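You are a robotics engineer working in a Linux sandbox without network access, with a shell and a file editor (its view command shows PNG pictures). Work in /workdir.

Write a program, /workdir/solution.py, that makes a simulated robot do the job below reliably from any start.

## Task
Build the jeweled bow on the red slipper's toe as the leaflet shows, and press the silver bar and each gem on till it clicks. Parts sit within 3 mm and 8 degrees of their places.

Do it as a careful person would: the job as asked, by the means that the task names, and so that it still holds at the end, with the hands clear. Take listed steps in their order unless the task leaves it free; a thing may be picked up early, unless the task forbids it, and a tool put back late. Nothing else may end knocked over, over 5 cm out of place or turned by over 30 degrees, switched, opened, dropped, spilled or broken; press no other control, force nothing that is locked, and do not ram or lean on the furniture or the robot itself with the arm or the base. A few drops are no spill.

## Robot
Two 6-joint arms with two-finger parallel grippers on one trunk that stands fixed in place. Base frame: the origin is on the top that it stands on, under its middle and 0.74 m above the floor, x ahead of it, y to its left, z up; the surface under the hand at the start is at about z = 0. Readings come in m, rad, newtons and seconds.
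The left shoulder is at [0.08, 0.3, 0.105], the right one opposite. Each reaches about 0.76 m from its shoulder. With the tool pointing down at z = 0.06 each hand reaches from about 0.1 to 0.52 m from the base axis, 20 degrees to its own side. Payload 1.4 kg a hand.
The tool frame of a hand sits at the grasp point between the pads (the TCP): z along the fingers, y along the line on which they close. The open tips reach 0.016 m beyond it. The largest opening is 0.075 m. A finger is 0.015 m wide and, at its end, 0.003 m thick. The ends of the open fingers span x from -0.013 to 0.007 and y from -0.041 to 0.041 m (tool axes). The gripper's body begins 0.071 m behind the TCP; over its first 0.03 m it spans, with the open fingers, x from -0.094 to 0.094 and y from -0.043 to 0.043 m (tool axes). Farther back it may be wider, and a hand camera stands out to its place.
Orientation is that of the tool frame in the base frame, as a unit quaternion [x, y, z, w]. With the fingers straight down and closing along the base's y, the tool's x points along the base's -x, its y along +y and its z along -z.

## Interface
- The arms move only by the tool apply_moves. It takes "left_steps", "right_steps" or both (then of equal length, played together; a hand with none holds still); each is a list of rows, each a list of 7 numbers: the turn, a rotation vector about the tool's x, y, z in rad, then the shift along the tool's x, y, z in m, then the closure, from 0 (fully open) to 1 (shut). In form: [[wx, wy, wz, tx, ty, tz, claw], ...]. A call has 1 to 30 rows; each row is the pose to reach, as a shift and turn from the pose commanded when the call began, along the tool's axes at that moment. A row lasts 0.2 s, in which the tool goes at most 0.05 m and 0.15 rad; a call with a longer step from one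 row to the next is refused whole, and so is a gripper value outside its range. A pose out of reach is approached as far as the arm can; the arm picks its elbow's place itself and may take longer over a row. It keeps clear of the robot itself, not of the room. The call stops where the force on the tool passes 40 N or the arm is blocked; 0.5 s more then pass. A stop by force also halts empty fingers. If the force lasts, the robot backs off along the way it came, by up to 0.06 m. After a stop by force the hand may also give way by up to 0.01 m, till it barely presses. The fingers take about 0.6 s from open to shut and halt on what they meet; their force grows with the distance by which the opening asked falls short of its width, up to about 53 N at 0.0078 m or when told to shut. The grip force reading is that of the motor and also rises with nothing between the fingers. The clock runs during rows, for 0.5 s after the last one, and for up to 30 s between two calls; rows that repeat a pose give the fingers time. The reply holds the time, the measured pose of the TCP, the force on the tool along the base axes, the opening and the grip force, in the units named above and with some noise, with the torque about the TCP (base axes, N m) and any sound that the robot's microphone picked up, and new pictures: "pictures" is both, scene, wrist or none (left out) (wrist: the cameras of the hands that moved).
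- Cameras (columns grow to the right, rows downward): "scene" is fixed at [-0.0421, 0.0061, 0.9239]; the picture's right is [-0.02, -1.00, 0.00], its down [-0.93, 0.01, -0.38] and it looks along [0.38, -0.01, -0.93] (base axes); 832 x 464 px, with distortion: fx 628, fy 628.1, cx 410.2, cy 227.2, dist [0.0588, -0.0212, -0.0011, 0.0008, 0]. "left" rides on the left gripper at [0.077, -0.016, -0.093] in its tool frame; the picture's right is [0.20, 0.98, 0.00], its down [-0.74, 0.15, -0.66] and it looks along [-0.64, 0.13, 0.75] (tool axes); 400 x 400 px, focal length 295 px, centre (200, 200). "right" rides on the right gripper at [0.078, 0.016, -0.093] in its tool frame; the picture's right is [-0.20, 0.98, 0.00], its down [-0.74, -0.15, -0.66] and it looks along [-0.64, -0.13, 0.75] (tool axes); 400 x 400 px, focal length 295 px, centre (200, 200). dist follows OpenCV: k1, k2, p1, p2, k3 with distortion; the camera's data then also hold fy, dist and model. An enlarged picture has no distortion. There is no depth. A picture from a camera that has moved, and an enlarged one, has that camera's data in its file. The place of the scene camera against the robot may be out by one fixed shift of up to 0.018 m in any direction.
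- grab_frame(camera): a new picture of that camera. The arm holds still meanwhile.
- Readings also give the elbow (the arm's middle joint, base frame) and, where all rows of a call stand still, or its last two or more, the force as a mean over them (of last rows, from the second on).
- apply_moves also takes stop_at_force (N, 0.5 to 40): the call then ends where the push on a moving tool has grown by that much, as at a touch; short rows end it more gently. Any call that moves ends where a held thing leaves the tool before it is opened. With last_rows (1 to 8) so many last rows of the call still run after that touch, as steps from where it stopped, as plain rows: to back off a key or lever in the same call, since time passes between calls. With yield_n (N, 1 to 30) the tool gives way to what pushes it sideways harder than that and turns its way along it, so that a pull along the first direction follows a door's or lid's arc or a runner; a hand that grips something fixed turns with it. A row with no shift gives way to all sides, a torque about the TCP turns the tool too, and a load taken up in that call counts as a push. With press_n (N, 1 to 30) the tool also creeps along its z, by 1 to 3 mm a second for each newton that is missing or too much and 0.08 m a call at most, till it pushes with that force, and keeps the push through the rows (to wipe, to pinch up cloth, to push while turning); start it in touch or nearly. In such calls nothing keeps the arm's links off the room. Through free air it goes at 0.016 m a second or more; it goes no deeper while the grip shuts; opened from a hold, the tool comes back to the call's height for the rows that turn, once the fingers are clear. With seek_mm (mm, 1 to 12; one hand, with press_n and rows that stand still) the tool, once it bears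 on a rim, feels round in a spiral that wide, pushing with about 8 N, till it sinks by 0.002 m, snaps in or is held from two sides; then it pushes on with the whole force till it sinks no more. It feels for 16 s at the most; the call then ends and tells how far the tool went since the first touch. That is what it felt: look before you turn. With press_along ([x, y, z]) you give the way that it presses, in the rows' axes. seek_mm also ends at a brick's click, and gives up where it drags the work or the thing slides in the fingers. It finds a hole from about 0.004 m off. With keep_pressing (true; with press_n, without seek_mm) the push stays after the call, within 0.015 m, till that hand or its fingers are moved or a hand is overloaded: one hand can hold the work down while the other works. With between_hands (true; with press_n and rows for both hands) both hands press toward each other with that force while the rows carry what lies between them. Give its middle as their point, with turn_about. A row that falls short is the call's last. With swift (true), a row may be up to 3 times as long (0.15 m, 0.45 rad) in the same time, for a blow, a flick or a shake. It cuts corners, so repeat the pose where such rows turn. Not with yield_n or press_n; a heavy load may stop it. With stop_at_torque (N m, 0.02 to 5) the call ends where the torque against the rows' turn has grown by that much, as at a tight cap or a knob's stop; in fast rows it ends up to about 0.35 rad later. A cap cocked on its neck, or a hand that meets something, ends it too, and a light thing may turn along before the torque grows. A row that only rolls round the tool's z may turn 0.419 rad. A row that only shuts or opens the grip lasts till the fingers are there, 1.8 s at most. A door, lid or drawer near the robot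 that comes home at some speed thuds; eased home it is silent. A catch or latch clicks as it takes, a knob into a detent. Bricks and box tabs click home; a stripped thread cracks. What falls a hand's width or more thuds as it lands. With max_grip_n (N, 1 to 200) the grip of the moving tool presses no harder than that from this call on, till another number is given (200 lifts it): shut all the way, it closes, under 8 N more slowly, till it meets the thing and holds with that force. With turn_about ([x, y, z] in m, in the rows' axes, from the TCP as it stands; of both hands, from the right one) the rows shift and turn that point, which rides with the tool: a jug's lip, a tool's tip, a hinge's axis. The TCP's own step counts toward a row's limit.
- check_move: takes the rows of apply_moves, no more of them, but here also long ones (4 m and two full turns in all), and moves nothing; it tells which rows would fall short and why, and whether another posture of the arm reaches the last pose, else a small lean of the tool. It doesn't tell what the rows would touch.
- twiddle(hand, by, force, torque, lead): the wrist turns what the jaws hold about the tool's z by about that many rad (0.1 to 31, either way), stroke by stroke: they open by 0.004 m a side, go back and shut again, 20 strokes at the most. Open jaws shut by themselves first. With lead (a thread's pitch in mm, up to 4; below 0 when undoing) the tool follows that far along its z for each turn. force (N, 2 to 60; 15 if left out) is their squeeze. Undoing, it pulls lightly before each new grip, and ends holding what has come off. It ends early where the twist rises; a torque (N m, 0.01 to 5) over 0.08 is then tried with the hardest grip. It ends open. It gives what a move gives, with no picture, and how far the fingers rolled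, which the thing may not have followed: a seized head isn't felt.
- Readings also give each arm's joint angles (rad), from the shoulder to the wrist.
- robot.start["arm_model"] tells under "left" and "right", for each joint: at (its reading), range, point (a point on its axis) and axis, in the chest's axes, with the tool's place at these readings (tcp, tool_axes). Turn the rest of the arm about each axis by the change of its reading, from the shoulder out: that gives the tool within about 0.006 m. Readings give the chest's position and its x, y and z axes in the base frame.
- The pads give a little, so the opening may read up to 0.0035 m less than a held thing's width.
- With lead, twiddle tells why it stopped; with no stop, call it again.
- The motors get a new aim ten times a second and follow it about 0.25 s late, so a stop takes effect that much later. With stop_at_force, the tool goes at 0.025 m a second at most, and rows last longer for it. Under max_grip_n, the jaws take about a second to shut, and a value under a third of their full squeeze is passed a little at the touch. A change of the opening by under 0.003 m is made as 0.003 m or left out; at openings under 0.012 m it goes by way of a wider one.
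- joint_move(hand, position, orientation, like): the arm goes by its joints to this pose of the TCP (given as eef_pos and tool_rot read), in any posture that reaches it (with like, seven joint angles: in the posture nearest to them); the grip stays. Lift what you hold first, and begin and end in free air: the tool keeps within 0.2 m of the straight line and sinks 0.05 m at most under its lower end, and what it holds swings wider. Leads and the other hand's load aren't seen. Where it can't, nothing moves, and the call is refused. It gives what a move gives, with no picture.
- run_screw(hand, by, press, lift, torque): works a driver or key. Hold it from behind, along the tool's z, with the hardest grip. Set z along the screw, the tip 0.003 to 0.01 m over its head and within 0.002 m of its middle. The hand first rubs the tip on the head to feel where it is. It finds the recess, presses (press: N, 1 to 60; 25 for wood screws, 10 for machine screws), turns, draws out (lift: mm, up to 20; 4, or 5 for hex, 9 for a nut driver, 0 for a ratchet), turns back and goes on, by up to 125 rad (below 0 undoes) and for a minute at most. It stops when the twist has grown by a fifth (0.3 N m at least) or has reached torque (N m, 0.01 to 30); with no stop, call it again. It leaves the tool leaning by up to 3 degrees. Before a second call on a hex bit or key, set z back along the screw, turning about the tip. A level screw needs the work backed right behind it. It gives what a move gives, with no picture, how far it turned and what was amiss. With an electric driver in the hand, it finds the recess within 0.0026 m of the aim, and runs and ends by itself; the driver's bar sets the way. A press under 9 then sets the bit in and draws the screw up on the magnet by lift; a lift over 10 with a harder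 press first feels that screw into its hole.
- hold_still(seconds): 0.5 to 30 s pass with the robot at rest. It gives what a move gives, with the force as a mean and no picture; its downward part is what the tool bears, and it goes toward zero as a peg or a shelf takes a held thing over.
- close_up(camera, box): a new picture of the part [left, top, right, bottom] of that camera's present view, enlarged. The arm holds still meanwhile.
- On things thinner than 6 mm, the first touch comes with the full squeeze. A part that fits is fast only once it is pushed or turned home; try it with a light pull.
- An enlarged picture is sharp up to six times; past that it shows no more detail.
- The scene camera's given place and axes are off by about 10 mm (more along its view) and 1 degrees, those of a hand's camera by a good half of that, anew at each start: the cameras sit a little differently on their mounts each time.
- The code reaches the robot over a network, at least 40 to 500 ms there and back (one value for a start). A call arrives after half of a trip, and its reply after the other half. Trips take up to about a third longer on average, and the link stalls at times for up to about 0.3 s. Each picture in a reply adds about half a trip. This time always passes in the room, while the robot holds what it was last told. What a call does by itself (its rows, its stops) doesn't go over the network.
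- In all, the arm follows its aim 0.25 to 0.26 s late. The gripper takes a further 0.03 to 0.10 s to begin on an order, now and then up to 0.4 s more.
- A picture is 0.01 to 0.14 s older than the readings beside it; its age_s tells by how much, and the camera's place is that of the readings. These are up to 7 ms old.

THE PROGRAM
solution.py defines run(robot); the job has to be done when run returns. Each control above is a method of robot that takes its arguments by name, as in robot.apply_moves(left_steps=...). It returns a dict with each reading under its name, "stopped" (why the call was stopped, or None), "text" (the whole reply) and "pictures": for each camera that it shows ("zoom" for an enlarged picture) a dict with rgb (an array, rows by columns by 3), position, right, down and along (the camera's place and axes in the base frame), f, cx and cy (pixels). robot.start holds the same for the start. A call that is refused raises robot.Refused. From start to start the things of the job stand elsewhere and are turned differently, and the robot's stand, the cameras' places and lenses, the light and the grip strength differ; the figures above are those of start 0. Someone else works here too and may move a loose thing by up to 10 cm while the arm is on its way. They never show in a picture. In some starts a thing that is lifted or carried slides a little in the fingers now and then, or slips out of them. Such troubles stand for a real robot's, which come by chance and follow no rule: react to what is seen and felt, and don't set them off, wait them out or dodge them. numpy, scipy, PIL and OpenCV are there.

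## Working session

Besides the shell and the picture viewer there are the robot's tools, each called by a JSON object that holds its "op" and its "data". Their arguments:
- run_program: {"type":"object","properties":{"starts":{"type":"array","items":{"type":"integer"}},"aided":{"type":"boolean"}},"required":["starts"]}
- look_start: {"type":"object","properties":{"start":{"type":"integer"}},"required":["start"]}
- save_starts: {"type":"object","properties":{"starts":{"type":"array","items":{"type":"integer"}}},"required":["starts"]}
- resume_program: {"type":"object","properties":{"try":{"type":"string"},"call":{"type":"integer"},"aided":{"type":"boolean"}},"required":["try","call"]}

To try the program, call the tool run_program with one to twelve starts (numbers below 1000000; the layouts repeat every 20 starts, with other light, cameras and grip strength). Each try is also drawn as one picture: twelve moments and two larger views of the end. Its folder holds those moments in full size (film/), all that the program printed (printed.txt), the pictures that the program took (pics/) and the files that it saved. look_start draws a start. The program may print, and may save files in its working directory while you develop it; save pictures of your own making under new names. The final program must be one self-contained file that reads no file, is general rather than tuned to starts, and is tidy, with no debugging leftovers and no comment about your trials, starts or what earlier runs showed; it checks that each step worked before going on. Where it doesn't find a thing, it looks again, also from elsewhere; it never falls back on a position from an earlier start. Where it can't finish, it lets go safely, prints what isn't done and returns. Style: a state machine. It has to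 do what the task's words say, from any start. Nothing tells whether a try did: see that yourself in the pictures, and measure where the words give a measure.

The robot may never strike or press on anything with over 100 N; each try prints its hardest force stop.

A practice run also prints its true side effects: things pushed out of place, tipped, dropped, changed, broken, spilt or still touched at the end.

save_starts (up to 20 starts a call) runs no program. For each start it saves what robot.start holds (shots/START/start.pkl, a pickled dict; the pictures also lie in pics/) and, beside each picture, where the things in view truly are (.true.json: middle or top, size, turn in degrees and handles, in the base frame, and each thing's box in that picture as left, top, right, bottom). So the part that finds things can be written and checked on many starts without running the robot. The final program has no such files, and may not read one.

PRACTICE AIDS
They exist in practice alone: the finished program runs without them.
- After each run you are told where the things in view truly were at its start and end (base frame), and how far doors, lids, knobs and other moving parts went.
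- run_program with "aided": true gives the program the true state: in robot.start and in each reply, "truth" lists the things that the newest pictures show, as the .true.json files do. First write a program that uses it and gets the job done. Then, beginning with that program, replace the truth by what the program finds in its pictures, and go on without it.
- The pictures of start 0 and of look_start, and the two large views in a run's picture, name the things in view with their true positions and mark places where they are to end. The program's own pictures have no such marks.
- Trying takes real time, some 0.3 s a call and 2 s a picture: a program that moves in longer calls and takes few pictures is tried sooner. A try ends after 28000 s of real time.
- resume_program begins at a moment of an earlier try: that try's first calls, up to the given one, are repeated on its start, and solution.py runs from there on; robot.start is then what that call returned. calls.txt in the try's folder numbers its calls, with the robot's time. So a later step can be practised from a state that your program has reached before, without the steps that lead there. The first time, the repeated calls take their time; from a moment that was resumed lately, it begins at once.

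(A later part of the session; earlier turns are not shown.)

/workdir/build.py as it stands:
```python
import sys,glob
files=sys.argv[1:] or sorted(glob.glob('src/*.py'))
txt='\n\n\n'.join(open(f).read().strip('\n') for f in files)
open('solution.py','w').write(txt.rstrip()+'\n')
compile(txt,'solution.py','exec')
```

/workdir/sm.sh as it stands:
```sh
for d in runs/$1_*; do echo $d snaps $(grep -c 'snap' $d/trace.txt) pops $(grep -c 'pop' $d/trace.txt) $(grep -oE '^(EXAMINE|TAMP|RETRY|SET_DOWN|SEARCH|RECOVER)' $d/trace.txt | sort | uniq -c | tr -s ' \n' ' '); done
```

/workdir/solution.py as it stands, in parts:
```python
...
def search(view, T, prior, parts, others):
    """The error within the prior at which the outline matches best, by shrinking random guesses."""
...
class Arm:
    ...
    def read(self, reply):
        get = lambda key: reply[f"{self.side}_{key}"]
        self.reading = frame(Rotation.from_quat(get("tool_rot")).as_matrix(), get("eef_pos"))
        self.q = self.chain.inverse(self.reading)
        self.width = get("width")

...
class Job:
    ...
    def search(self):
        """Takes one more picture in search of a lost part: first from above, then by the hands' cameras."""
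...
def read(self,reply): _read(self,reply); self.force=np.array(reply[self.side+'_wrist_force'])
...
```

{"op": "run_program", "data": {"starts": [2313,2315,2304,2308,2303,2311,2305,2307,2301,2302,2333,2306]}}

```text
start 2313: the program ran to its end; ended at 714 s after 282 calls; force stops 0; side effects: none; picture: runs/050_start2313/film.png
truly, at the start (base frame, m): ribbon tail piece middle [0.295, 0.335, 0.023], turned -90.0 degrees; large bow middle [0.425, 0.4, 0.024], turned -90.0 degrees; small bow middle [0.435, 0.02, 0.023], turned -90.0 degrees; setting bar middle [0.31, 0.43, 0.024], turned 0.0 degrees; square gem middle [0.351, 0.031, 0.021], turned 41.0 degrees; round gem middle [0.389, -0.025, 0.018], turned -8.0 degrees; round gem middle [0.402, -0.129, 0.006], turned 6.0 degrees; round gem middle [0.225, -0.061, 0.006], turned 57.0 degrees; round gem middle [0.511, 0.123, 0.007], turned 127.0 degrees; flat glitter slipper middle [0.36, 0.21, 0.048], turned -90.0 degrees; bow work board middle [0.36, 0.21, 0.014], turned -90.0 degrees; bow leaflet middle [0.615, 0.158, 0.133], turned -91.0 degrees
truly, at the end (base frame, m): ribbon tail piece middle [0.28, 0.212, 0.064], turned -90.0 degrees; large bow middle [0.3, 0.211, 0.07], turned -90.0 degrees; small bow middle [0.301, 0.212, 0.077], turned -90.0 degrees; setting bar middle [0.3, 0.211, 0.085], turned -90.0 degrees; square gem middle [0.3, 0.211, 0.092], turned 180.0 degrees; round gem middle [0.3, 0.192, 0.092], turned -166.0 degrees; round gem middle [0.3, 0.231, 0.092], turned -45.0 degrees; round gem middle [0.3, 0.248, 0.092], turned 136.0 degrees; round gem middle [0.3, 0.174, 0.092], turned 105.0 degrees; flat glitter slipper middle [0.362, 0.21, 0.048], turned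 -91.0 degrees; bow work board middle [0.36, 0.21, 0.014], turned -90.0 degrees; bow leaflet middle [0.615, 0.158, 0.133], turned -91.0 degrees

start 2315: the program ran to its end; ended at 726 s after 313 calls; force stops 0; side effects: none; picture: runs/050_start2315/film.png
truly, at the start (base frame, m): ribbon tail piece middle [0.245, 0.435, 0.023], turned -90.0 degrees; large bow middle [0.375, 0.5, 0.024], turned -90.0 degrees; small bow middle [0.385, 0.12, 0.023], turned -90.0 degrees; setting bar middle [0.26, 0.53, 0.024], turned 0.0 degrees; square gem middle [0.458, 0.251, 0.006], turned 177.0 degrees; round gem middle [0.201, 0.178, 0.02], turned -109.0 degrees; round gem middle [0.211, 0.219, 0.02], turned -82.0 degrees; round gem middle [0.237, 0.107, 0.021], turned -109.0 degrees; round gem middle [0.451, 0.481, 0.006], turned 75.0 degrees; flat glitter slipper middle [0.31, 0.31, 0.048], turned -90.0 degrees; bow work board middle [0.31, 0.31, 0.014], turned -90.0 degrees
truly, at the end (base frame, m): ribbon tail piece middle [0.231, 0.305, 0.064], turned -88.0 degrees; large bow middle [0.251, 0.306, 0.07], turned -88.0 degrees; small bow middle [0.251, 0.306, 0.077], turned -88.0 degrees; setting bar middle [0.251, 0.306, 0.085], turned -89.0 degrees; square gem middle [0.251, 0.306, 0.092], turned 1.0 degrees; round gem middle [0.252, 0.286, 0.092], turned 135.0 degrees; round gem middle [0.251, 0.325, 0.092], turned 76.0 degrees; round gem middle [0.251, 0.343, 0.092], turned 106.0 degrees; round gem middle [0.252, 0.269, 0.092], turned -104.0 degrees; flat glitter slipper middle [0.313, 0.307, 0.048], turned -89.0 degrees; bow work board middle [0.31, 0.31, 0.014], turned -90.0 degrees

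start 2304: the program ran to its end; ended at 555 s after 240 calls; force stops 0; side effects: none; picture: runs/050_start2304/film.png
truly, at the start (base frame, m): ribbon tail piece middle [0.295, 0.435, 0.023], turned -90.0 degrees; large bow middle [0.425, 0.5, 0.024], turned -90.0 degrees; small bow middle [0.435, 0.12, 0.023], turned -90.0 degrees; setting bar middle [0.31, 0.53, 0.024], turned 0.0 degrees; square gem middle [0.496, 0.146, 0.006], turned 159.0 degrees; round gem middle [0.231, 0.13, 0.006], turned 45.0 degrees; round gem middle [0.363, 0.036, 0.018], turned -132.0 degrees; round gem middle [0.421, 0.044, 0.018], turned 162.0 degrees; round gem middle [0.404, 0.39, 0.018], turned -85.0 degrees; flat glitter slipper middle [0.36, 0.31, 0.048], turned -90.0 degrees; bow work board middle [0.36, 0.31, 0.014], turned -90.0 degrees
truly, at the end (base frame, m): ribbon tail piece middle [0.277, 0.311, 0.064], turned -91.0 degrees; large bow middle [0.297, 0.311, 0.07], turned -91.0 degrees; small bow middle [0.297, 0.311, 0.077], turned -91.0 degrees; setting bar middle [0.297, 0.311, 0.085], turned -92.0 degrees; square gem middle [0.297, 0.311, 0.092], turned 178.0 degrees; round gem middle [0.296, 0.292, 0.092], turned 133.0 degrees; round gem middle [0.298, 0.331, 0.092], turned -17.0 degrees; round gem middle [0.298, 0.348, 0.092], turned 164.0 degrees; round gem middle [0.296, 0.274, 0.092], turned 73.0 degrees; flat glitter slipper middle [0.359, 0.309, 0.048], turned -92.0 degrees; bow work board middle [0.36, 0.31, 0.014], turned -90.0 degrees

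start 2308: the program ran to its end; ended at 550 s after 228 calls; force stops 0; side effects: none; picture: runs/050_start2308/film.png
truly, at the start (base frame, m): ribbon tail piece middle [0.195, 0.435, 0.023], turned -90.0 degrees; large bow middle [0.325, 0.5, 0.024], turned -90.0 degrees; small bow middle [0.335, 0.12, 0.023], turned -90.0 degrees; setting bar middle [0.21, 0.53, 0.024], turned 0.0 degrees; square gem middle [0.407, 0.121, 0.006], turned 12.0 degrees; round gem middle [0.272, 0.04, 0.018], turned 137.0 degrees; round gem middle [0.163, 0.085, 0.021], turned 157.0 degrees; round gem middle [0.18, 0.235, 0.018], turned -137.0 degrees; round gem middle [0.289, 0.243, 0.018], turned 135.0 degrees; bow leaflet middle [0.517, 0.297, 0.133], turned -91.0 degrees; flat glitter slipper middle [0.26, 0.31, 0.048], turned -90.0 degrees; bow work board middle [0.26, 0.31, 0.014], turned -90.0 degrees
truly, at the end (base frame, m): ribbon tail piece middle [0.178, 0.311, 0.064], turned -92.0 degrees; large bow middle [0.199, 0.31, 0.07], turned -92.0 degrees; small bow middle [0.199, 0.31, 0.077], turned 88.0 degrees; setting bar middle [0.199, 0.31, 0.085], turned 90.0 degrees; square gem middle [0.199, 0.31, 0.092], turned 180.0 degrees; round gem middle [0.199, 0.33, 0.092], turned -165.0 degrees; round gem middle [0.199, 0.291, 0.092], turned 45.0 degrees; round gem middle [0.198, 0.273, 0.092], turned -136.0 degrees; round gem middle [0.199, 0.347, 0.092], turned 105.0 degrees; flat glitter slipper middle [0.261, 0.309, 0.048], turned -91.0 degrees; bow work board middle [0.26, 0.31, 0.014], turned -90.0 degrees; bow leaflet middle [0.517, 0.297, 0.133], turned -91.0 degrees

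start 2303: the program ran to its end; ended at 508 s after 202 calls; force stops 0; side effects: none; picture: runs/050_start2303/film.png
truly, at the start (base frame, m): ribbon tail piece middle [0.195, 0.435, 0.023], turned -90.0 degrees; large bow middle [0.325, 0.5, 0.024], turned -90.0 degrees; small bow middle [0.335, 0.12, 0.023], turned -90.0 degrees; setting bar middle [0.21, 0.53, 0.024], turned 0.0 degrees; square gem middle [0.242, 0.189, 0.021], turned 122.0 degrees; round gem middle [0.212, 0.069, 0.021], turned 155.0 degrees; round gem middle [0.093, 0.127, 0.006], turned 58.0 degrees; round gem middle [0.3, 0.017, 0.006], turned -155.0 degrees; round gem middle [0.369, 0.381, 0.018], turned -95.0 degrees; bow leaflet middle [0.501, 0.324, 0.133], turned -89.0 degrees; flat glitter slipper middle [0.26, 0.31, 0.048], turned -90.0 degrees; bow work board middle [0.26, 0.31, 0.014], turned -90.0 degrees
truly, at the end (base frame, m): ribbon tail piece middle [0.183, 0.31, 0.064], turned -90.0 degrees; large bow middle [0.203, 0.31, 0.07], turned -90.0 degrees; small bow middle [0.203, 0.31, 0.077], turned 89.0 degrees; setting bar middle [0.202, 0.31, 0.085], turned 92.0 degrees; square gem middle [0.202, 0.31, 0.092], turned 1.0 degrees; round gem middle [0.202, 0.329, 0.092], turned 17.0 degrees; round gem middle [0.203, 0.29, 0.092], turned -13.0 degrees; round gem middle [0.201, 0.347, 0.092], turned 18.0 degrees; round gem middle [0.203, 0.273, 0.092], turned 106.0 degrees; flat glitter slipper middle [0.264, 0.31, 0.048], turned -90.0 degrees; bow work board middle [0.26, 0.31, 0.014], turned -90.0 degrees; bow leaflet middle [0.501, 0.324, 0.133], turned -89.0 degrees

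start 2311: the program ran to its end; ended at 549 s after 232 calls; force stops 0; side effects: none; picture: runs/050_start2311/film.png
truly, at the start (base frame, m): ribbon tail piece middle [0.245, 0.435, 0.023], turned -90.0 degrees; large bow middle [0.375, 0.5, 0.024], turned -90.0 degrees; small bow middle [0.385, 0.12, 0.023], turned -90.0 degrees; setting bar middle [0.26, 0.53, 0.024], turned 0.0 degrees; square gem middle [0.326, 0.171, 0.019], turned -40.0 degrees; round gem middle [0.211, 0.134, 0.021], turned 93.0 degrees; round gem middle [0.207, 0.227, 0.018], turned -169.0 degrees; round gem middle [0.199, 0.098, 0.02], turned 102.0 degrees; round gem middle [0.367, 0.214, 0.018], turned -11.0 degrees; flat glitter slipper middle [0.31, 0.31, 0.048], turned -90.0 degrees; bow work board middle [0.31, 0.31, 0.014], turned -90.0 degrees
truly, at the end (base frame, m): ribbon tail piece middle [0.23, 0.307, 0.064], turned -89.0 degrees; large bow middle [0.25, 0.307, 0.07], turned -89.0 degrees; small bow middle [0.25, 0.307, 0.077], turned -89.0 degrees; setting bar middle [0.25, 0.307, 0.085], turned -90.0 degrees; square gem middle [0.25, 0.307, 0.092], turned 90.0 degrees; round gem middle [0.25, 0.327, 0.092], turned -135.0 degrees; round gem middle [0.25, 0.288, 0.092], turned -136.0 degrees; round gem middle [0.25, 0.27, 0.092], turned 164.0 degrees; round gem middle [0.25, 0.344, 0.092], turned 135.0 degrees; flat glitter slipper middle [0.312, 0.308, 0.048], turned -89.0 degrees; bow work board middle [0.31, 0.31, 0.014], turned -90.0 degrees
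Setback: the red gem is not where it was

start 2305: the program ran to its end; ended at 677 s after 280 calls; force stops 0; side effects: none; picture: runs/050_start2305/film.png
truly, at the start (base frame, m): ribbon tail piece middle [0.245, 0.335, 0.023], turned -90.0 degrees; large bow middle [0.375, 0.4, 0.024], turned -90.0 degrees; small bow middle [0.385, 0.02, 0.023], turned -90.0 degrees; setting bar middle [0.26, 0.43, 0.024], turned 0.0 degrees; square gem middle [0.373, 0.31, 0.018], turned 18.0 degrees; round gem middle [0.327, -0.043, 0.018], turned -29.0 degrees; round gem middle [0.22, 0.119, 0.02], turned -125.0 degrees; round gem middle [0.314, 0.272, 0.018], turned -60.0 degrees; flat glitter slipper middle [0.31, 0.21, 0.048], turned -90.0 degrees; bow work board middle [0.31, 0.21, 0.014], turned -90.0 degrees; bow leaflet middle [0.559, 0.336, 0.133], turned -93.0 degrees
truly, at the end (base frame, m): ribbon tail piece middle [0.229, 0.212, 0.064], turned -91.0 degrees; large bow middle [0.249, 0.212, 0.07], turned -91.0 degrees; small bow middle [0.249, 0.212, 0.077], turned -91.0 degrees; setting bar middle [0.249, 0.212, 0.085], turned -91.0 degrees; square gem middle [0.249, 0.212, 0.092], turned -2.0 degrees; round gem middle [0.248, 0.192, 0.092], turned 43.0 degrees; round gem middle [0.249, 0.231, 0.092], turned -16.0 degrees; round gem middle [0.248, 0.175, 0.092], turned -167.0 degrees; round gem middle [0.25, 0.249, 0.092], turned 104.0 degrees; flat glitter slipper middle [0.311, 0.211, 0.048], turned -91.0 degrees; bow work board middle [0.31, 0.21, 0.014], turned -90.0 degrees; bow leaflet middle [0.559, 0.336, 0.133], turned -93.0 degrees

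start 2307: the program ran to its end; ended at 564 s after 251 calls; force stops 0; side effects: none; picture: runs/050_start2307/film.png
truly, at the start (base frame, m): ribbon tail piece middle [0.295, 0.335, 0.023], turned -90.0 degrees; large bow middle [0.425, 0.4, 0.024], turned -90.0 degrees; small bow middle [0.435, 0.02, 0.023], turned -90.0 degrees; setting bar middle [0.31, 0.43, 0.024], turned 0.0 degrees; square gem middle [0.386, 0.127, 0.018], turned -86.0 degrees; round gem middle [0.268, 0.019, 0.021], turned 157.0 degrees; round gem middle [0.32, -0.018, 0.021], turned -66.0 degrees; round gem middle [0.395, -0.115, 0.006], turned -45.0 degrees; round gem middle [0.476, -0.003, 0.018], turned -168.0 degrees; flat glitter slipper middle [0.36, 0.21, 0.048], turned -90.0 degrees; bow work board middle [0.36, 0.21, 0.014], turned -90.0 degrees; bow leaflet middle [0.62, 0.23, 0.133], turned -88.0 degrees
truly, at the end (base frame, m): ribbon tail piece middle [0.278, 0.209, 0.064], turned -91.0 degrees; large bow middle [0.298, 0.208, 0.07], turned -90.0 degrees; small bow middle [0.298, 0.208, 0.077], turned -90.0 degrees; setting bar middle [0.298, 0.209, 0.085], turned -91.0 degrees; square gem middle [0.298, 0.209, 0.092], turned -1.0 degrees; round gem middle [0.298, 0.189, 0.092], turned 165.0 degrees; round gem middle [0.298, 0.228, 0.092], turned 134.0 degrees; round gem middle [0.298, 0.172, 0.092], turned -105.0 degrees; round gem middle [0.298, 0.246, 0.092], turned -166.0 degrees; flat glitter slipper middle [0.36, 0.208, 0.048], turned -90.0 degrees; bow work board middle [0.36, 0.21, 0.014], turned -90.0 degrees; bow leaflet middle [0.62, 0.23, 0.133], turned -88.0 degrees

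start 2301: the program ran to its end; ended at 637 s after 261 calls; force stops 0; side effects: none; picture: runs/050_start2301/film.png
truly, at the start (base frame, m): ribbon tail piece middle [0.295, 0.285, 0.023], turned -90.0 degrees; large bow middle [0.425, 0.35, 0.024], turned -90.0 degrees; small bow middle [0.435, -0.03, 0.023], turned -90.0 degrees; setting bar middle [0.31, 0.38, 0.024], turned 0.0 degrees; square gem middle [0.464, 0.072, 0.018], turned -28.0 degrees; round gem middle [0.374, -0.11, 0.018], turned 36.0 degrees; round gem middle [0.256, -0.074, 0.021], turned 160.0 degrees; round gem middle [0.232, -0.037, 0.006], turned -79.0 degrees; round gem middle [0.376, 0.034, 0.018], turned 90.0 degrees; flat glitter slipper middle [0.36, 0.16, 0.048], turned -90.0 degrees; bow work board middle [0.36, 0.16, 0.014], turned -90.0 degrees; bow leaflet middle [0.611, 0.13, 0.133], turned -92.0 degrees
truly, at the end (base frame, m): ribbon tail piece middle [0.279, 0.16, 0.064], turned -90.0 degrees; large bow middle [0.299, 0.16, 0.07], turned 89.0 degrees; small bow middle [0.299, 0.16, 0.077], turned -91.0 degrees; setting bar middle [0.299, 0.16, 0.085], turned -91.0 degrees; square gem middle [0.299, 0.16, 0.092], turned -90.0 degrees; round gem middle [0.299, 0.18, 0.092], turned 14.0 degrees; round gem middle [0.299, 0.141, 0.092], turned -138.0 degrees; round gem middle [0.298, 0.123, 0.092], turned -106.0 degrees; round gem middle [0.3, 0.197, 0.092], turned -46.0 degrees; flat glitter slipper middle [0.361, 0.16, 0.048], turned -90.0 degrees; bow work board middle [0.36, 0.16, 0.014], turned -90.0 degrees; bow leaflet middle [0.611, 0.13, 0.133], turned -92.0 degrees

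start 2302: the program ran to its end; ended at 522 s after 216 calls; force stops 0; side effects: none; picture: runs/050_start2302/film.png
truly, at the start (base frame, m): ribbon tail piece middle [0.295, 0.335, 0.023], turned -90.0 degrees; large bow middle [0.425, 0.4, 0.024], turned -90.0 degrees; small bow middle [0.435, 0.02, 0.023], turned -90.0 degrees; setting bar middle [0.31, 0.43, 0.024], turned 0.0 degrees; square gem middle [0.409, 0.286, 0.018], turned -69.0 degrees; round gem middle [0.293, -0.042, 0.021], turned -75.0 degrees; round gem middle [0.326, -0.066, 0.018], turned -170.0 degrees; round gem middle [0.233, -0.019, 0.006], turned -88.0 degrees; round gem middle [0.442, 0.144, 0.018], turned -171.0 degrees; flat glitter slipper middle [0.36, 0.21, 0.048], turned -90.0 degrees; bow work board middle [0.36, 0.21, 0.014], turned -90.0 degrees; bow leaflet middle [0.607, 0.225, 0.133], turned -86.0 degrees
truly, at the end (base frame, m): ribbon tail piece middle [0.277, 0.21, 0.064], turned -90.0 degrees; large bow middle [0.297, 0.21, 0.07], turned -90.0 degrees; small bow middle [0.297, 0.21, 0.077], turned -90.0 degrees; setting bar middle [0.297, 0.21, 0.085], turned -90.0 degrees; square gem middle [0.297, 0.21, 0.092], turned -92.0 degrees; round gem middle [0.297, 0.23, 0.092], turned 135.0 degrees; round gem middle [0.297, 0.191, 0.092], turned -106.0 degrees; round gem middle [0.297, 0.247, 0.092], turned 165.0 degrees; round gem middle [0.297, 0.173, 0.092], turned -165.0 degrees; flat glitter slipper middle [0.359, 0.21, 0.048], turned -91.0 degrees; bow work board middle [0.36, 0.21, 0.014], turned -90.0 degrees; bow leaflet middle [0.607, 0.225, 0.133], turned -86.0 degrees

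start 2333: the program ran to its end; ended at 618 s after 262 calls; force stops 0; side effects: none; picture: runs/050_start2333/film.png
truly, at the start (base frame, m): ribbon tail piece middle [0.295, 0.335, 0.023], turned -90.0 degrees; large bow middle [0.425, 0.4, 0.024], turned -90.0 degrees; small bow middle [0.435, 0.02, 0.023], turned -90.0 degrees; setting bar middle [0.31, 0.43, 0.024], turned 0.0 degrees; square gem middle [0.351, 0.031, 0.021], turned 41.0 degrees; round gem middle [0.389, -0.025, 0.018], turned -8.0 degrees; round gem middle [0.402, -0.129, 0.006], turned 6.0 degrees; round gem middle [0.511, 0.123, 0.007], turned 127.0 degrees; flat glitter slipper middle [0.36, 0.21, 0.048], turned -90.0 degrees; bow work board middle [0.36, 0.21, 0.014], turned -90.0 degrees; bow leaflet middle [0.615, 0.158, 0.133], turned -91.0 degrees
truly, at the end (base frame, m): ribbon tail piece middle [0.279, 0.21, 0.064], turned -90.0 degrees; large bow middle [0.299, 0.21, 0.07], turned -90.0 degrees; small bow middle [0.299, 0.21, 0.077], turned -90.0 degrees; setting bar middle [0.299, 0.209, 0.085], turned -89.0 degrees; square gem middle [0.299, 0.209, 0.092], turned 90.0 degrees; round gem middle [0.299, 0.19, 0.092], turned -164.0 degrees; round gem middle [0.298, 0.229, 0.092], turned -15.0 degrees; round gem middle [0.298, 0.246, 0.092], turned 136.0 degrees; round gem middle [0.299, 0.172, 0.092], turned -134.0 degrees; flat glitter slipper middle [0.361, 0.209, 0.048], turned -90.0 degrees; bow work board middle [0.36, 0.21, 0.014], turned -90.0 degrees; bow leaflet middle [0.615, 0.158, 0.133], turned -91.0 degrees

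start 2306: the program ran to its end; ended at 598 s after 235 calls; force stops 0; side effects: none; picture: runs/050_start2306/film.png
truly, at the start (base frame, m): ribbon tail piece middle [0.245, 0.185, 0.023], turned -90.0 degrees; large bow middle [0.375, 0.25, 0.024], turned -90.0 degrees; small bow middle [0.385, -0.13, 0.023], turned -90.0 degrees; setting bar middle [0.26, 0.28, 0.024], turned 0.0 degrees; square gem middle [0.368, -0.052, 0.018], turned 178.0 degrees; round gem middle [0.192, -0.126, 0.018], turned -116.0 degrees; round gem middle [0.343, -0.196, 0.018], turned -43.0 degrees; round gem middle [0.182, -0.06, 0.006], turned 98.0 degrees; round gem middle [0.401, 0.167, 0.018], turned 60.0 degrees; bow leaflet middle [0.555, 0.119, 0.133], turned -91.0 degrees; flat glitter slipper middle [0.31, 0.06, 0.048], turned -90.0 degrees; bow work board middle [0.31, 0.06, 0.014], turned -90.0 degrees
truly, at the end (base frame, m): ribbon tail piece middle [0.225, 0.061, 0.064], turned -92.0 degrees; large bow middle [0.245, 0.06, 0.07], turned 88.0 degrees; small bow middle [0.245, 0.06, 0.077], turned -92.0 degrees; setting bar middle [0.245, 0.06, 0.085], turned -93.0 degrees; square gem middle [0.245, 0.06, 0.092], turned 177.0 degrees; round gem middle [0.244, 0.041, 0.092], turned -49.0 degrees; round gem middle [0.246, 0.08, 0.092], turned -48.0 degrees; round gem middle [0.243, 0.023, 0.092], turned -47.0 degrees; round gem middle [0.247, 0.097, 0.092], turned 12.0 degrees; flat glitter slipper middle [0.307, 0.059, 0.048], turned -91.0 degrees; bow work board middle [0.31, 0.06, 0.014], turned -90.0 degrees; bow leaflet middle [0.555, 0.119, 0.133], turned -91.0 degrees
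```

View /workdir/runs/050_start2315/film.png

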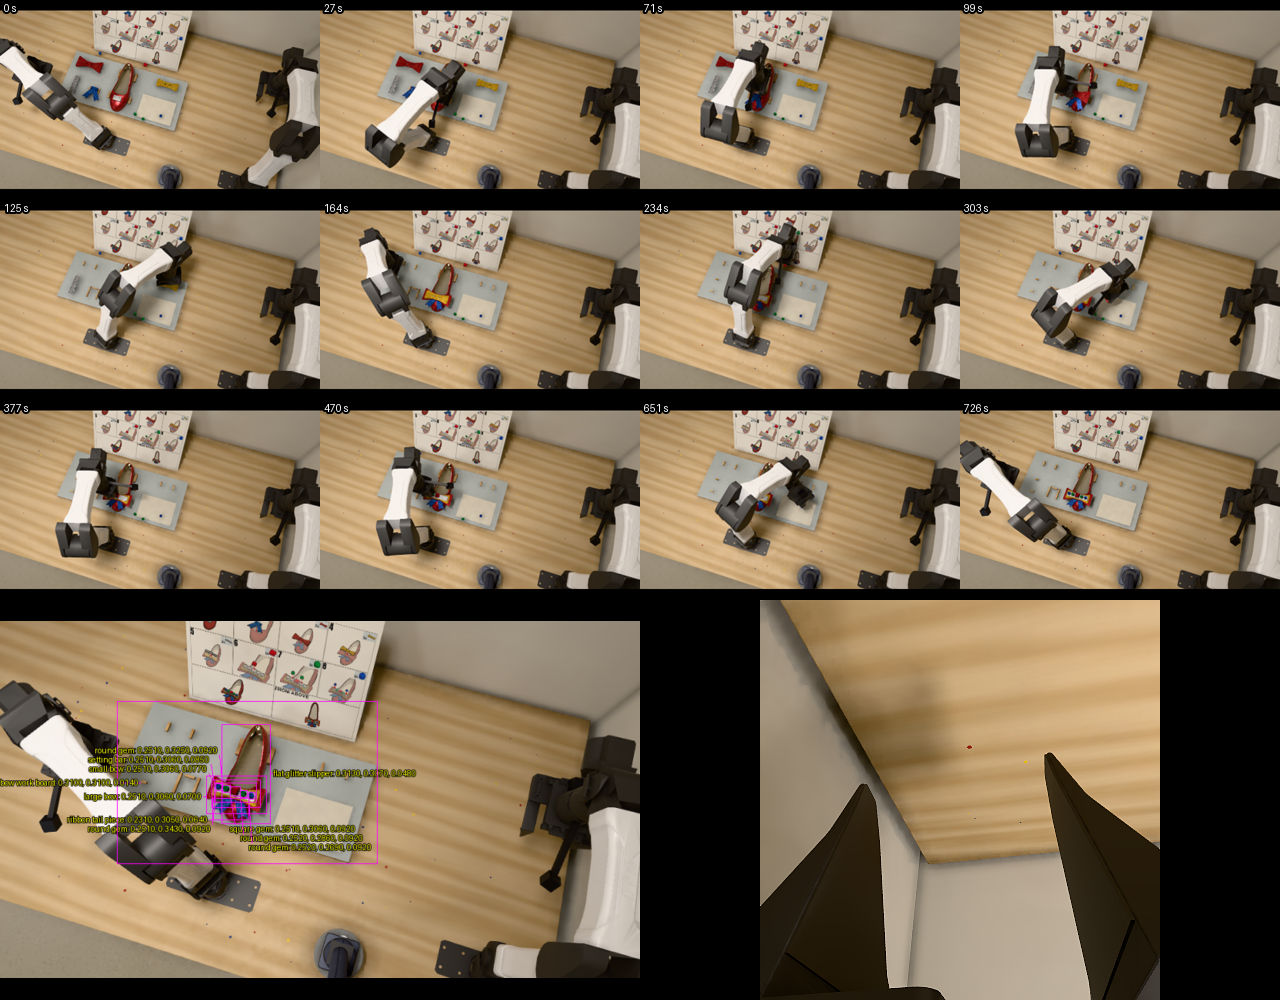

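```bash
cd /workdir; sh sm.sh 050; grep -h "leaflet o" runs/050*/trace.txt | cut -c10-100; for s in 2315 2303 2306; do grep -h "stack o" runs/050_start$s/trace.txt | sed 's/.*plate//' | tr '\n' ' '; echo; done; grep -B8 -A8 '!!' runs/050_start2311/trace.txt | grep -v "travel\|look o" | cut -c1-170
```

```text
runs/050_start2301 snaps 6 pops 0 1 EXAMINE 2 SET_DOWN 1 TAMP
runs/050_start2302 snaps 6 pops 0 1 SET_DOWN
runs/050_start2303 snaps 6 pops 0
runs/050_start2304 snaps 6 pops 0 1 EXAMINE 2 SET_DOWN
runs/050_start2305 snaps 6 pops 0 4 SET_DOWN
runs/050_start2306 snaps 6 pops 0 1 EXAMINE 1 SET_DOWN
runs/050_start2307 snaps 6 pops 0 3 EXAMINE 2 SET_DOWN
runs/050_start2308 snaps 6 pops 0 2 SET_DOWN
runs/050_start2311 snaps 6 pops 0 1 RECOVER 1 SEARCH 1 SET_DOWN
runs/050_start2313 snaps 6 pops 0 1 EXAMINE 1 SEARCH 3 SET_DOWN
runs/050_start2315 snaps 6 pops 0 1 SEARCH 7 SET_DOWN
runs/050_start2333 snaps 6 pops 0 3 SET_DOWN
t o004 0.94 145 [154.79 -25.37  -1.38]
t o004 0.94 138 [151.1   -3.46   3.44]
t o004 0.89 155 [143.97  17.26   1.04]
t o004 0.59 100 [ 152.07 -137.25   -0.14]
t o004 0.92 155 [146.9   29.6   -2.98]
t o004 0.90 174 [148.29   0.    -1.03]
t o004 1.00 92 [163.38  -0.01   2.  ]
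t o004 0.92 137 [161.11  -6.85  -1.06]
t o004 1.00 128 [156.85   0.04   4.96]
t o004 0.91 107 [158.74   0.    -0.82]
t o004 0.94 130 [157.83   0.56   0.69]
t o004 1.00 91 [158.07   0.01  -0.82]
 [-61.82   0.12   0.05]  [-61.97  -0.25   0.34]  [-61.96  -0.01   0.09]  [-62.32  -0.24   0.29]  [-62.22  -0.51   0.38]  [-62.06  -0.49   0.5 ]  [-61.05  -2.5    0.42]  [-59.9   -3.45   0.61]  [-59.35  -4.01   0.66]  [-59.    -3.56   0.9 ]  [-58.87  -4.22   0.92] 
 [-61.7   -0.46  -0.02]  [-61.88  -0.38   0.32]  [-62.21   0.72   1.88]  [-62.17   0.93   1.66]  [-62.24   0.72   1.43]  [-61.82   0.67   1.39]  [-60.08   0.68   1.64]  [-58.07   0.34   1.34]  [-58.32   0.53   1.65]  [-57.46  -0.22   1.47] 
 [-61.87  -0.11  -0.03]  [-61.67   0.16   0.01]  [-62.2    0.56  -0.29]  [-62.78  -0.76  -0.56]  [-62.75  -0.94  -0.68]  [-62.07  -0.24  -0.66]  [-62.3    0.34  -0.97]  [-62.77  -0.1   -1.19]  [-63.68  -0.07  -0.84]  [-63.66  -0.57  -0.77]  [-64.85  -0.16  -1.96] 
   gem_pose red gem 2 mid [  16.51 -139.6    19.03] tilt 8 az -60 miss 0.54 lead 0.25
   thing o035 red gem 1.00 250 moved [-0.22 -0.24 -0.26 -3.22  1.58  0.17] at [  16.46 -139.49   18.79] tilt 6 yaw -40
THINK step 4 #97 t 229
   plan left cost 1.5 tool x [-0.76  0.64  0.11] z [-0.09  0.06 -0.99] open 26 rest [ -30.  -235.    15.9] tilt 0 0.7s
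APPROACH step 4 #97 t 229
  !! Trouble('the red gem is not where it was')
RECOVER step 4 #98 t 233
LOCATE step 4 #98 t 233
SEARCH step 4 #100 t 241
```

```bash
cd /workdir && python3 build.py && wc solution.py && awk 'length>120{print FILENAME": "FNR}' solution.py; python3 - <<'EOF'
import ast,re,collections
s=open('/workdir/solution.py').read(); t=ast.parse(s)
names=collections.Counter(re.findall(r'[A-Za-z_]\w*',s))
for n in ast.walk(t):
    if isinstance(n,(ast.FunctionDef,ast.ClassDef)):
        if names[n.name]<2: print('unused def',n.name)
    if isinstance(n,ast.FunctionDef):
        loads={x.id for x in ast.walk(n) if isinstance(x,ast.Name) and isinstance(x.ctx,ast.Load)}
        for x in ast.walk(n):
            if isinstance(x,ast.Name) and isinstance(x.ctx,ast.Store) and x.id not in loads and x.id!='_': print('unused local',n.name,x.id)
        for a in n.args.args:
            if a.arg not in loads and a.arg!='self': print('unused arg',n.name,a.arg)
for n in t.body:
    if isinstance(n,ast.Assign):
        for x in ast.walk(n.targets[0]):
            if isinstance(x,ast.Name) and names[x.id]<2: print('unused const',x.id)
    if isinstance(n,(ast.Import,ast.ImportFrom)):
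        for a in n.names:
            if names[a.asname or a.name]<2: print('unused import',a.name)
st={x.attr for x in ast.walk(t) if isinstance(x,ast.Attribute) and isinstance(x.ctx,ast.Store)}
ld={x.attr for x in ast.walk(t) if isinstance(x,ast.Attribute) and isinstance(x.ctx,ast.Load)}
print('attrs never read',st-ld)
print([l for l in s.split('\n') if re.search(r'open\(|pickle|truth|debug|TODO|trial|start \d|earlier run',l)])
EOF
sed -n 1,120p solution.py; grep -n "^\s*#" solution.py | cut -c1-140
```

```text
  2475  15898 123113 solution.py
attrs never read set()
[]
"""Builds the jeweled bow on the slipper's toe: the ribbon, the large bow, the small bow, the silver
bar and the five gems, in the leaflet's order.

All poses are measured by fitting the outlines of known shapes to pictures. The work board is the
common frame, and each arm corrects its own readings by what its camera shows of it. A part is taken
(and turned upright first, if need be), aligned over its seat in one view, felt into place and pressed
till it clicks. `Job`, at the end, is the state machine.
"""

import re
from functools import lru_cache

import cv2
import numpy as np
from scipy.spatial import ConvexHull
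from scipy.spatial.distance import cdist
from scipy.spatial.transform import Rotation

MM = 1e-3
DEG = np.pi / 180
UP = np.array([0.0, 0.0, 1.0])
COMPASS = np.array([(np.cos(a), np.sin(a)) for a in np.arange(0, 360, 10) * DEG])


# ---------------------------------------------------------------- rigid motions

def unit(v):
    v = np.asarray(v, float)
    return v / np.maximum(np.linalg.norm(v, axis=-1, keepdims=True), 1e-12)


def wrap(a, period=2 * np.pi):
    return (a + period / 2) % period - period / 2


def rot(v):
    return Rotation.from_rotvec(np.array(v, float)).as_matrix()


def rotvec(R):
    return Rotation.from_matrix(R).as_rotvec()


def frame(R=None, p=(0, 0, 0)):
    T = np.eye(4)
    if R is not None:
        T[:3, :3] = R
    T[:3, 3] = p
    return T


def frames(R, p):
    T = np.tile(np.eye(4), (len(R), 1, 1))
    T[:, :3, :3], T[:, :3, 3] = R, p
    return T


def flat(x, y, z=0.0, yaw=0.0):
    return frame(rot([0, 0, yaw]), (x, y, z))


def inv(T):
    return frame(T[:3, :3].T, -T[:3, :3].T @ T[:3, 3])


def carry(T, X):
    return np.asarray(X) @ T[:3, :3].T + T[:3, 3]


def shifted(T, d):
    T = T.copy()
    T[..., :3, 3] += d
    return T


def lifted(T, height):
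    return shifted(T, np.multiply.outer(height, UP))


def step(x):
    """The motion with rotation vector x[:3] and shift x[3:]."""
    return frame(rot(x[:3]), x[3:])


def unstep(T):
    return np.r_[rotvec(T[:3, :3]), T[:3, 3]]


def adjoint(T):
    """Takes a small step in the axes of T into the axes in which T is given."""
    A = np.kron(np.eye(2), T[:3, :3])
    A[3:, :3] = np.cross(T[:3, 3], T[:3, :3].T).T
    return A


def between(A, B, s):
    R = A[:3, :3] @ rot(s * rotvec(A[:3, :3].T @ B[:3, :3]))
    return frame(R, A[:3, 3] + s * (B[:3, 3] - A[:3, 3]))


def apart(A, B):
    """Distance and angle between two poses."""
    x = unstep(inv(A) @ B)
    return np.linalg.norm(x[3:]), np.linalg.norm(x[:3])


def grid(*axes):
    """Every combination of the values on these axes, one in a row."""
    return np.stack(np.meshgrid(*axes, indexing="ij"), -1).reshape(-1, len(axes))


def yaw_of(T):
    return np.arctan2(T[1, 0], T[0, 0])


def tilt_of(T):
    return np.arccos(np.clip(T[2, 2], -1, 1))


# ---------------------------------------------------------------- kinematics
25:# ---------------------------------------------------------------- rigid motions
120:# ---------------------------------------------------------------- kinematics
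196:# ---------------------------------------------------------------- shapes
198:# Shares of red, green and blue in each surface, with the board's grey as white.
374:# Sections through a finger in mm: z, its ends along x, and its pad and back along y.
389:# ---------------------------------------------------------------- measuring outlines
633:# ---------------------------------------------------------------- finding things anywhere
717:# ---------------------------------------------------------------- what is where
742:# The leaflet's steps: the part, and its seat across and above the slipper's plate in mm.
830:# ---------------------------------------------------------------- one arm
855:# What makes the true tool differ from the readings: the stand (6), the joints' zeros (6), their
856:# sag under the hand's weight (6) and their play (6), the tool's seat (6), and a rest (6) that
857:# holds only near one posture.
887:    # ----- readings and the true pose
966:    # ----- the arm's own bulk
1004:    # ----- moving
1188:    # ----- seeing
1242:# ---------------------------------------------------------------- measuring the parts
1673:# ---------------------------------------------------------------- choosing grasps and places
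1971:# ---------------------------------------------------------------- the job
1973:# Where a part is tried on its pins, from where they seem to be: a honeycomb, from the middle outward.
2005:    # ----- looking about
2141:    # ----- states
```

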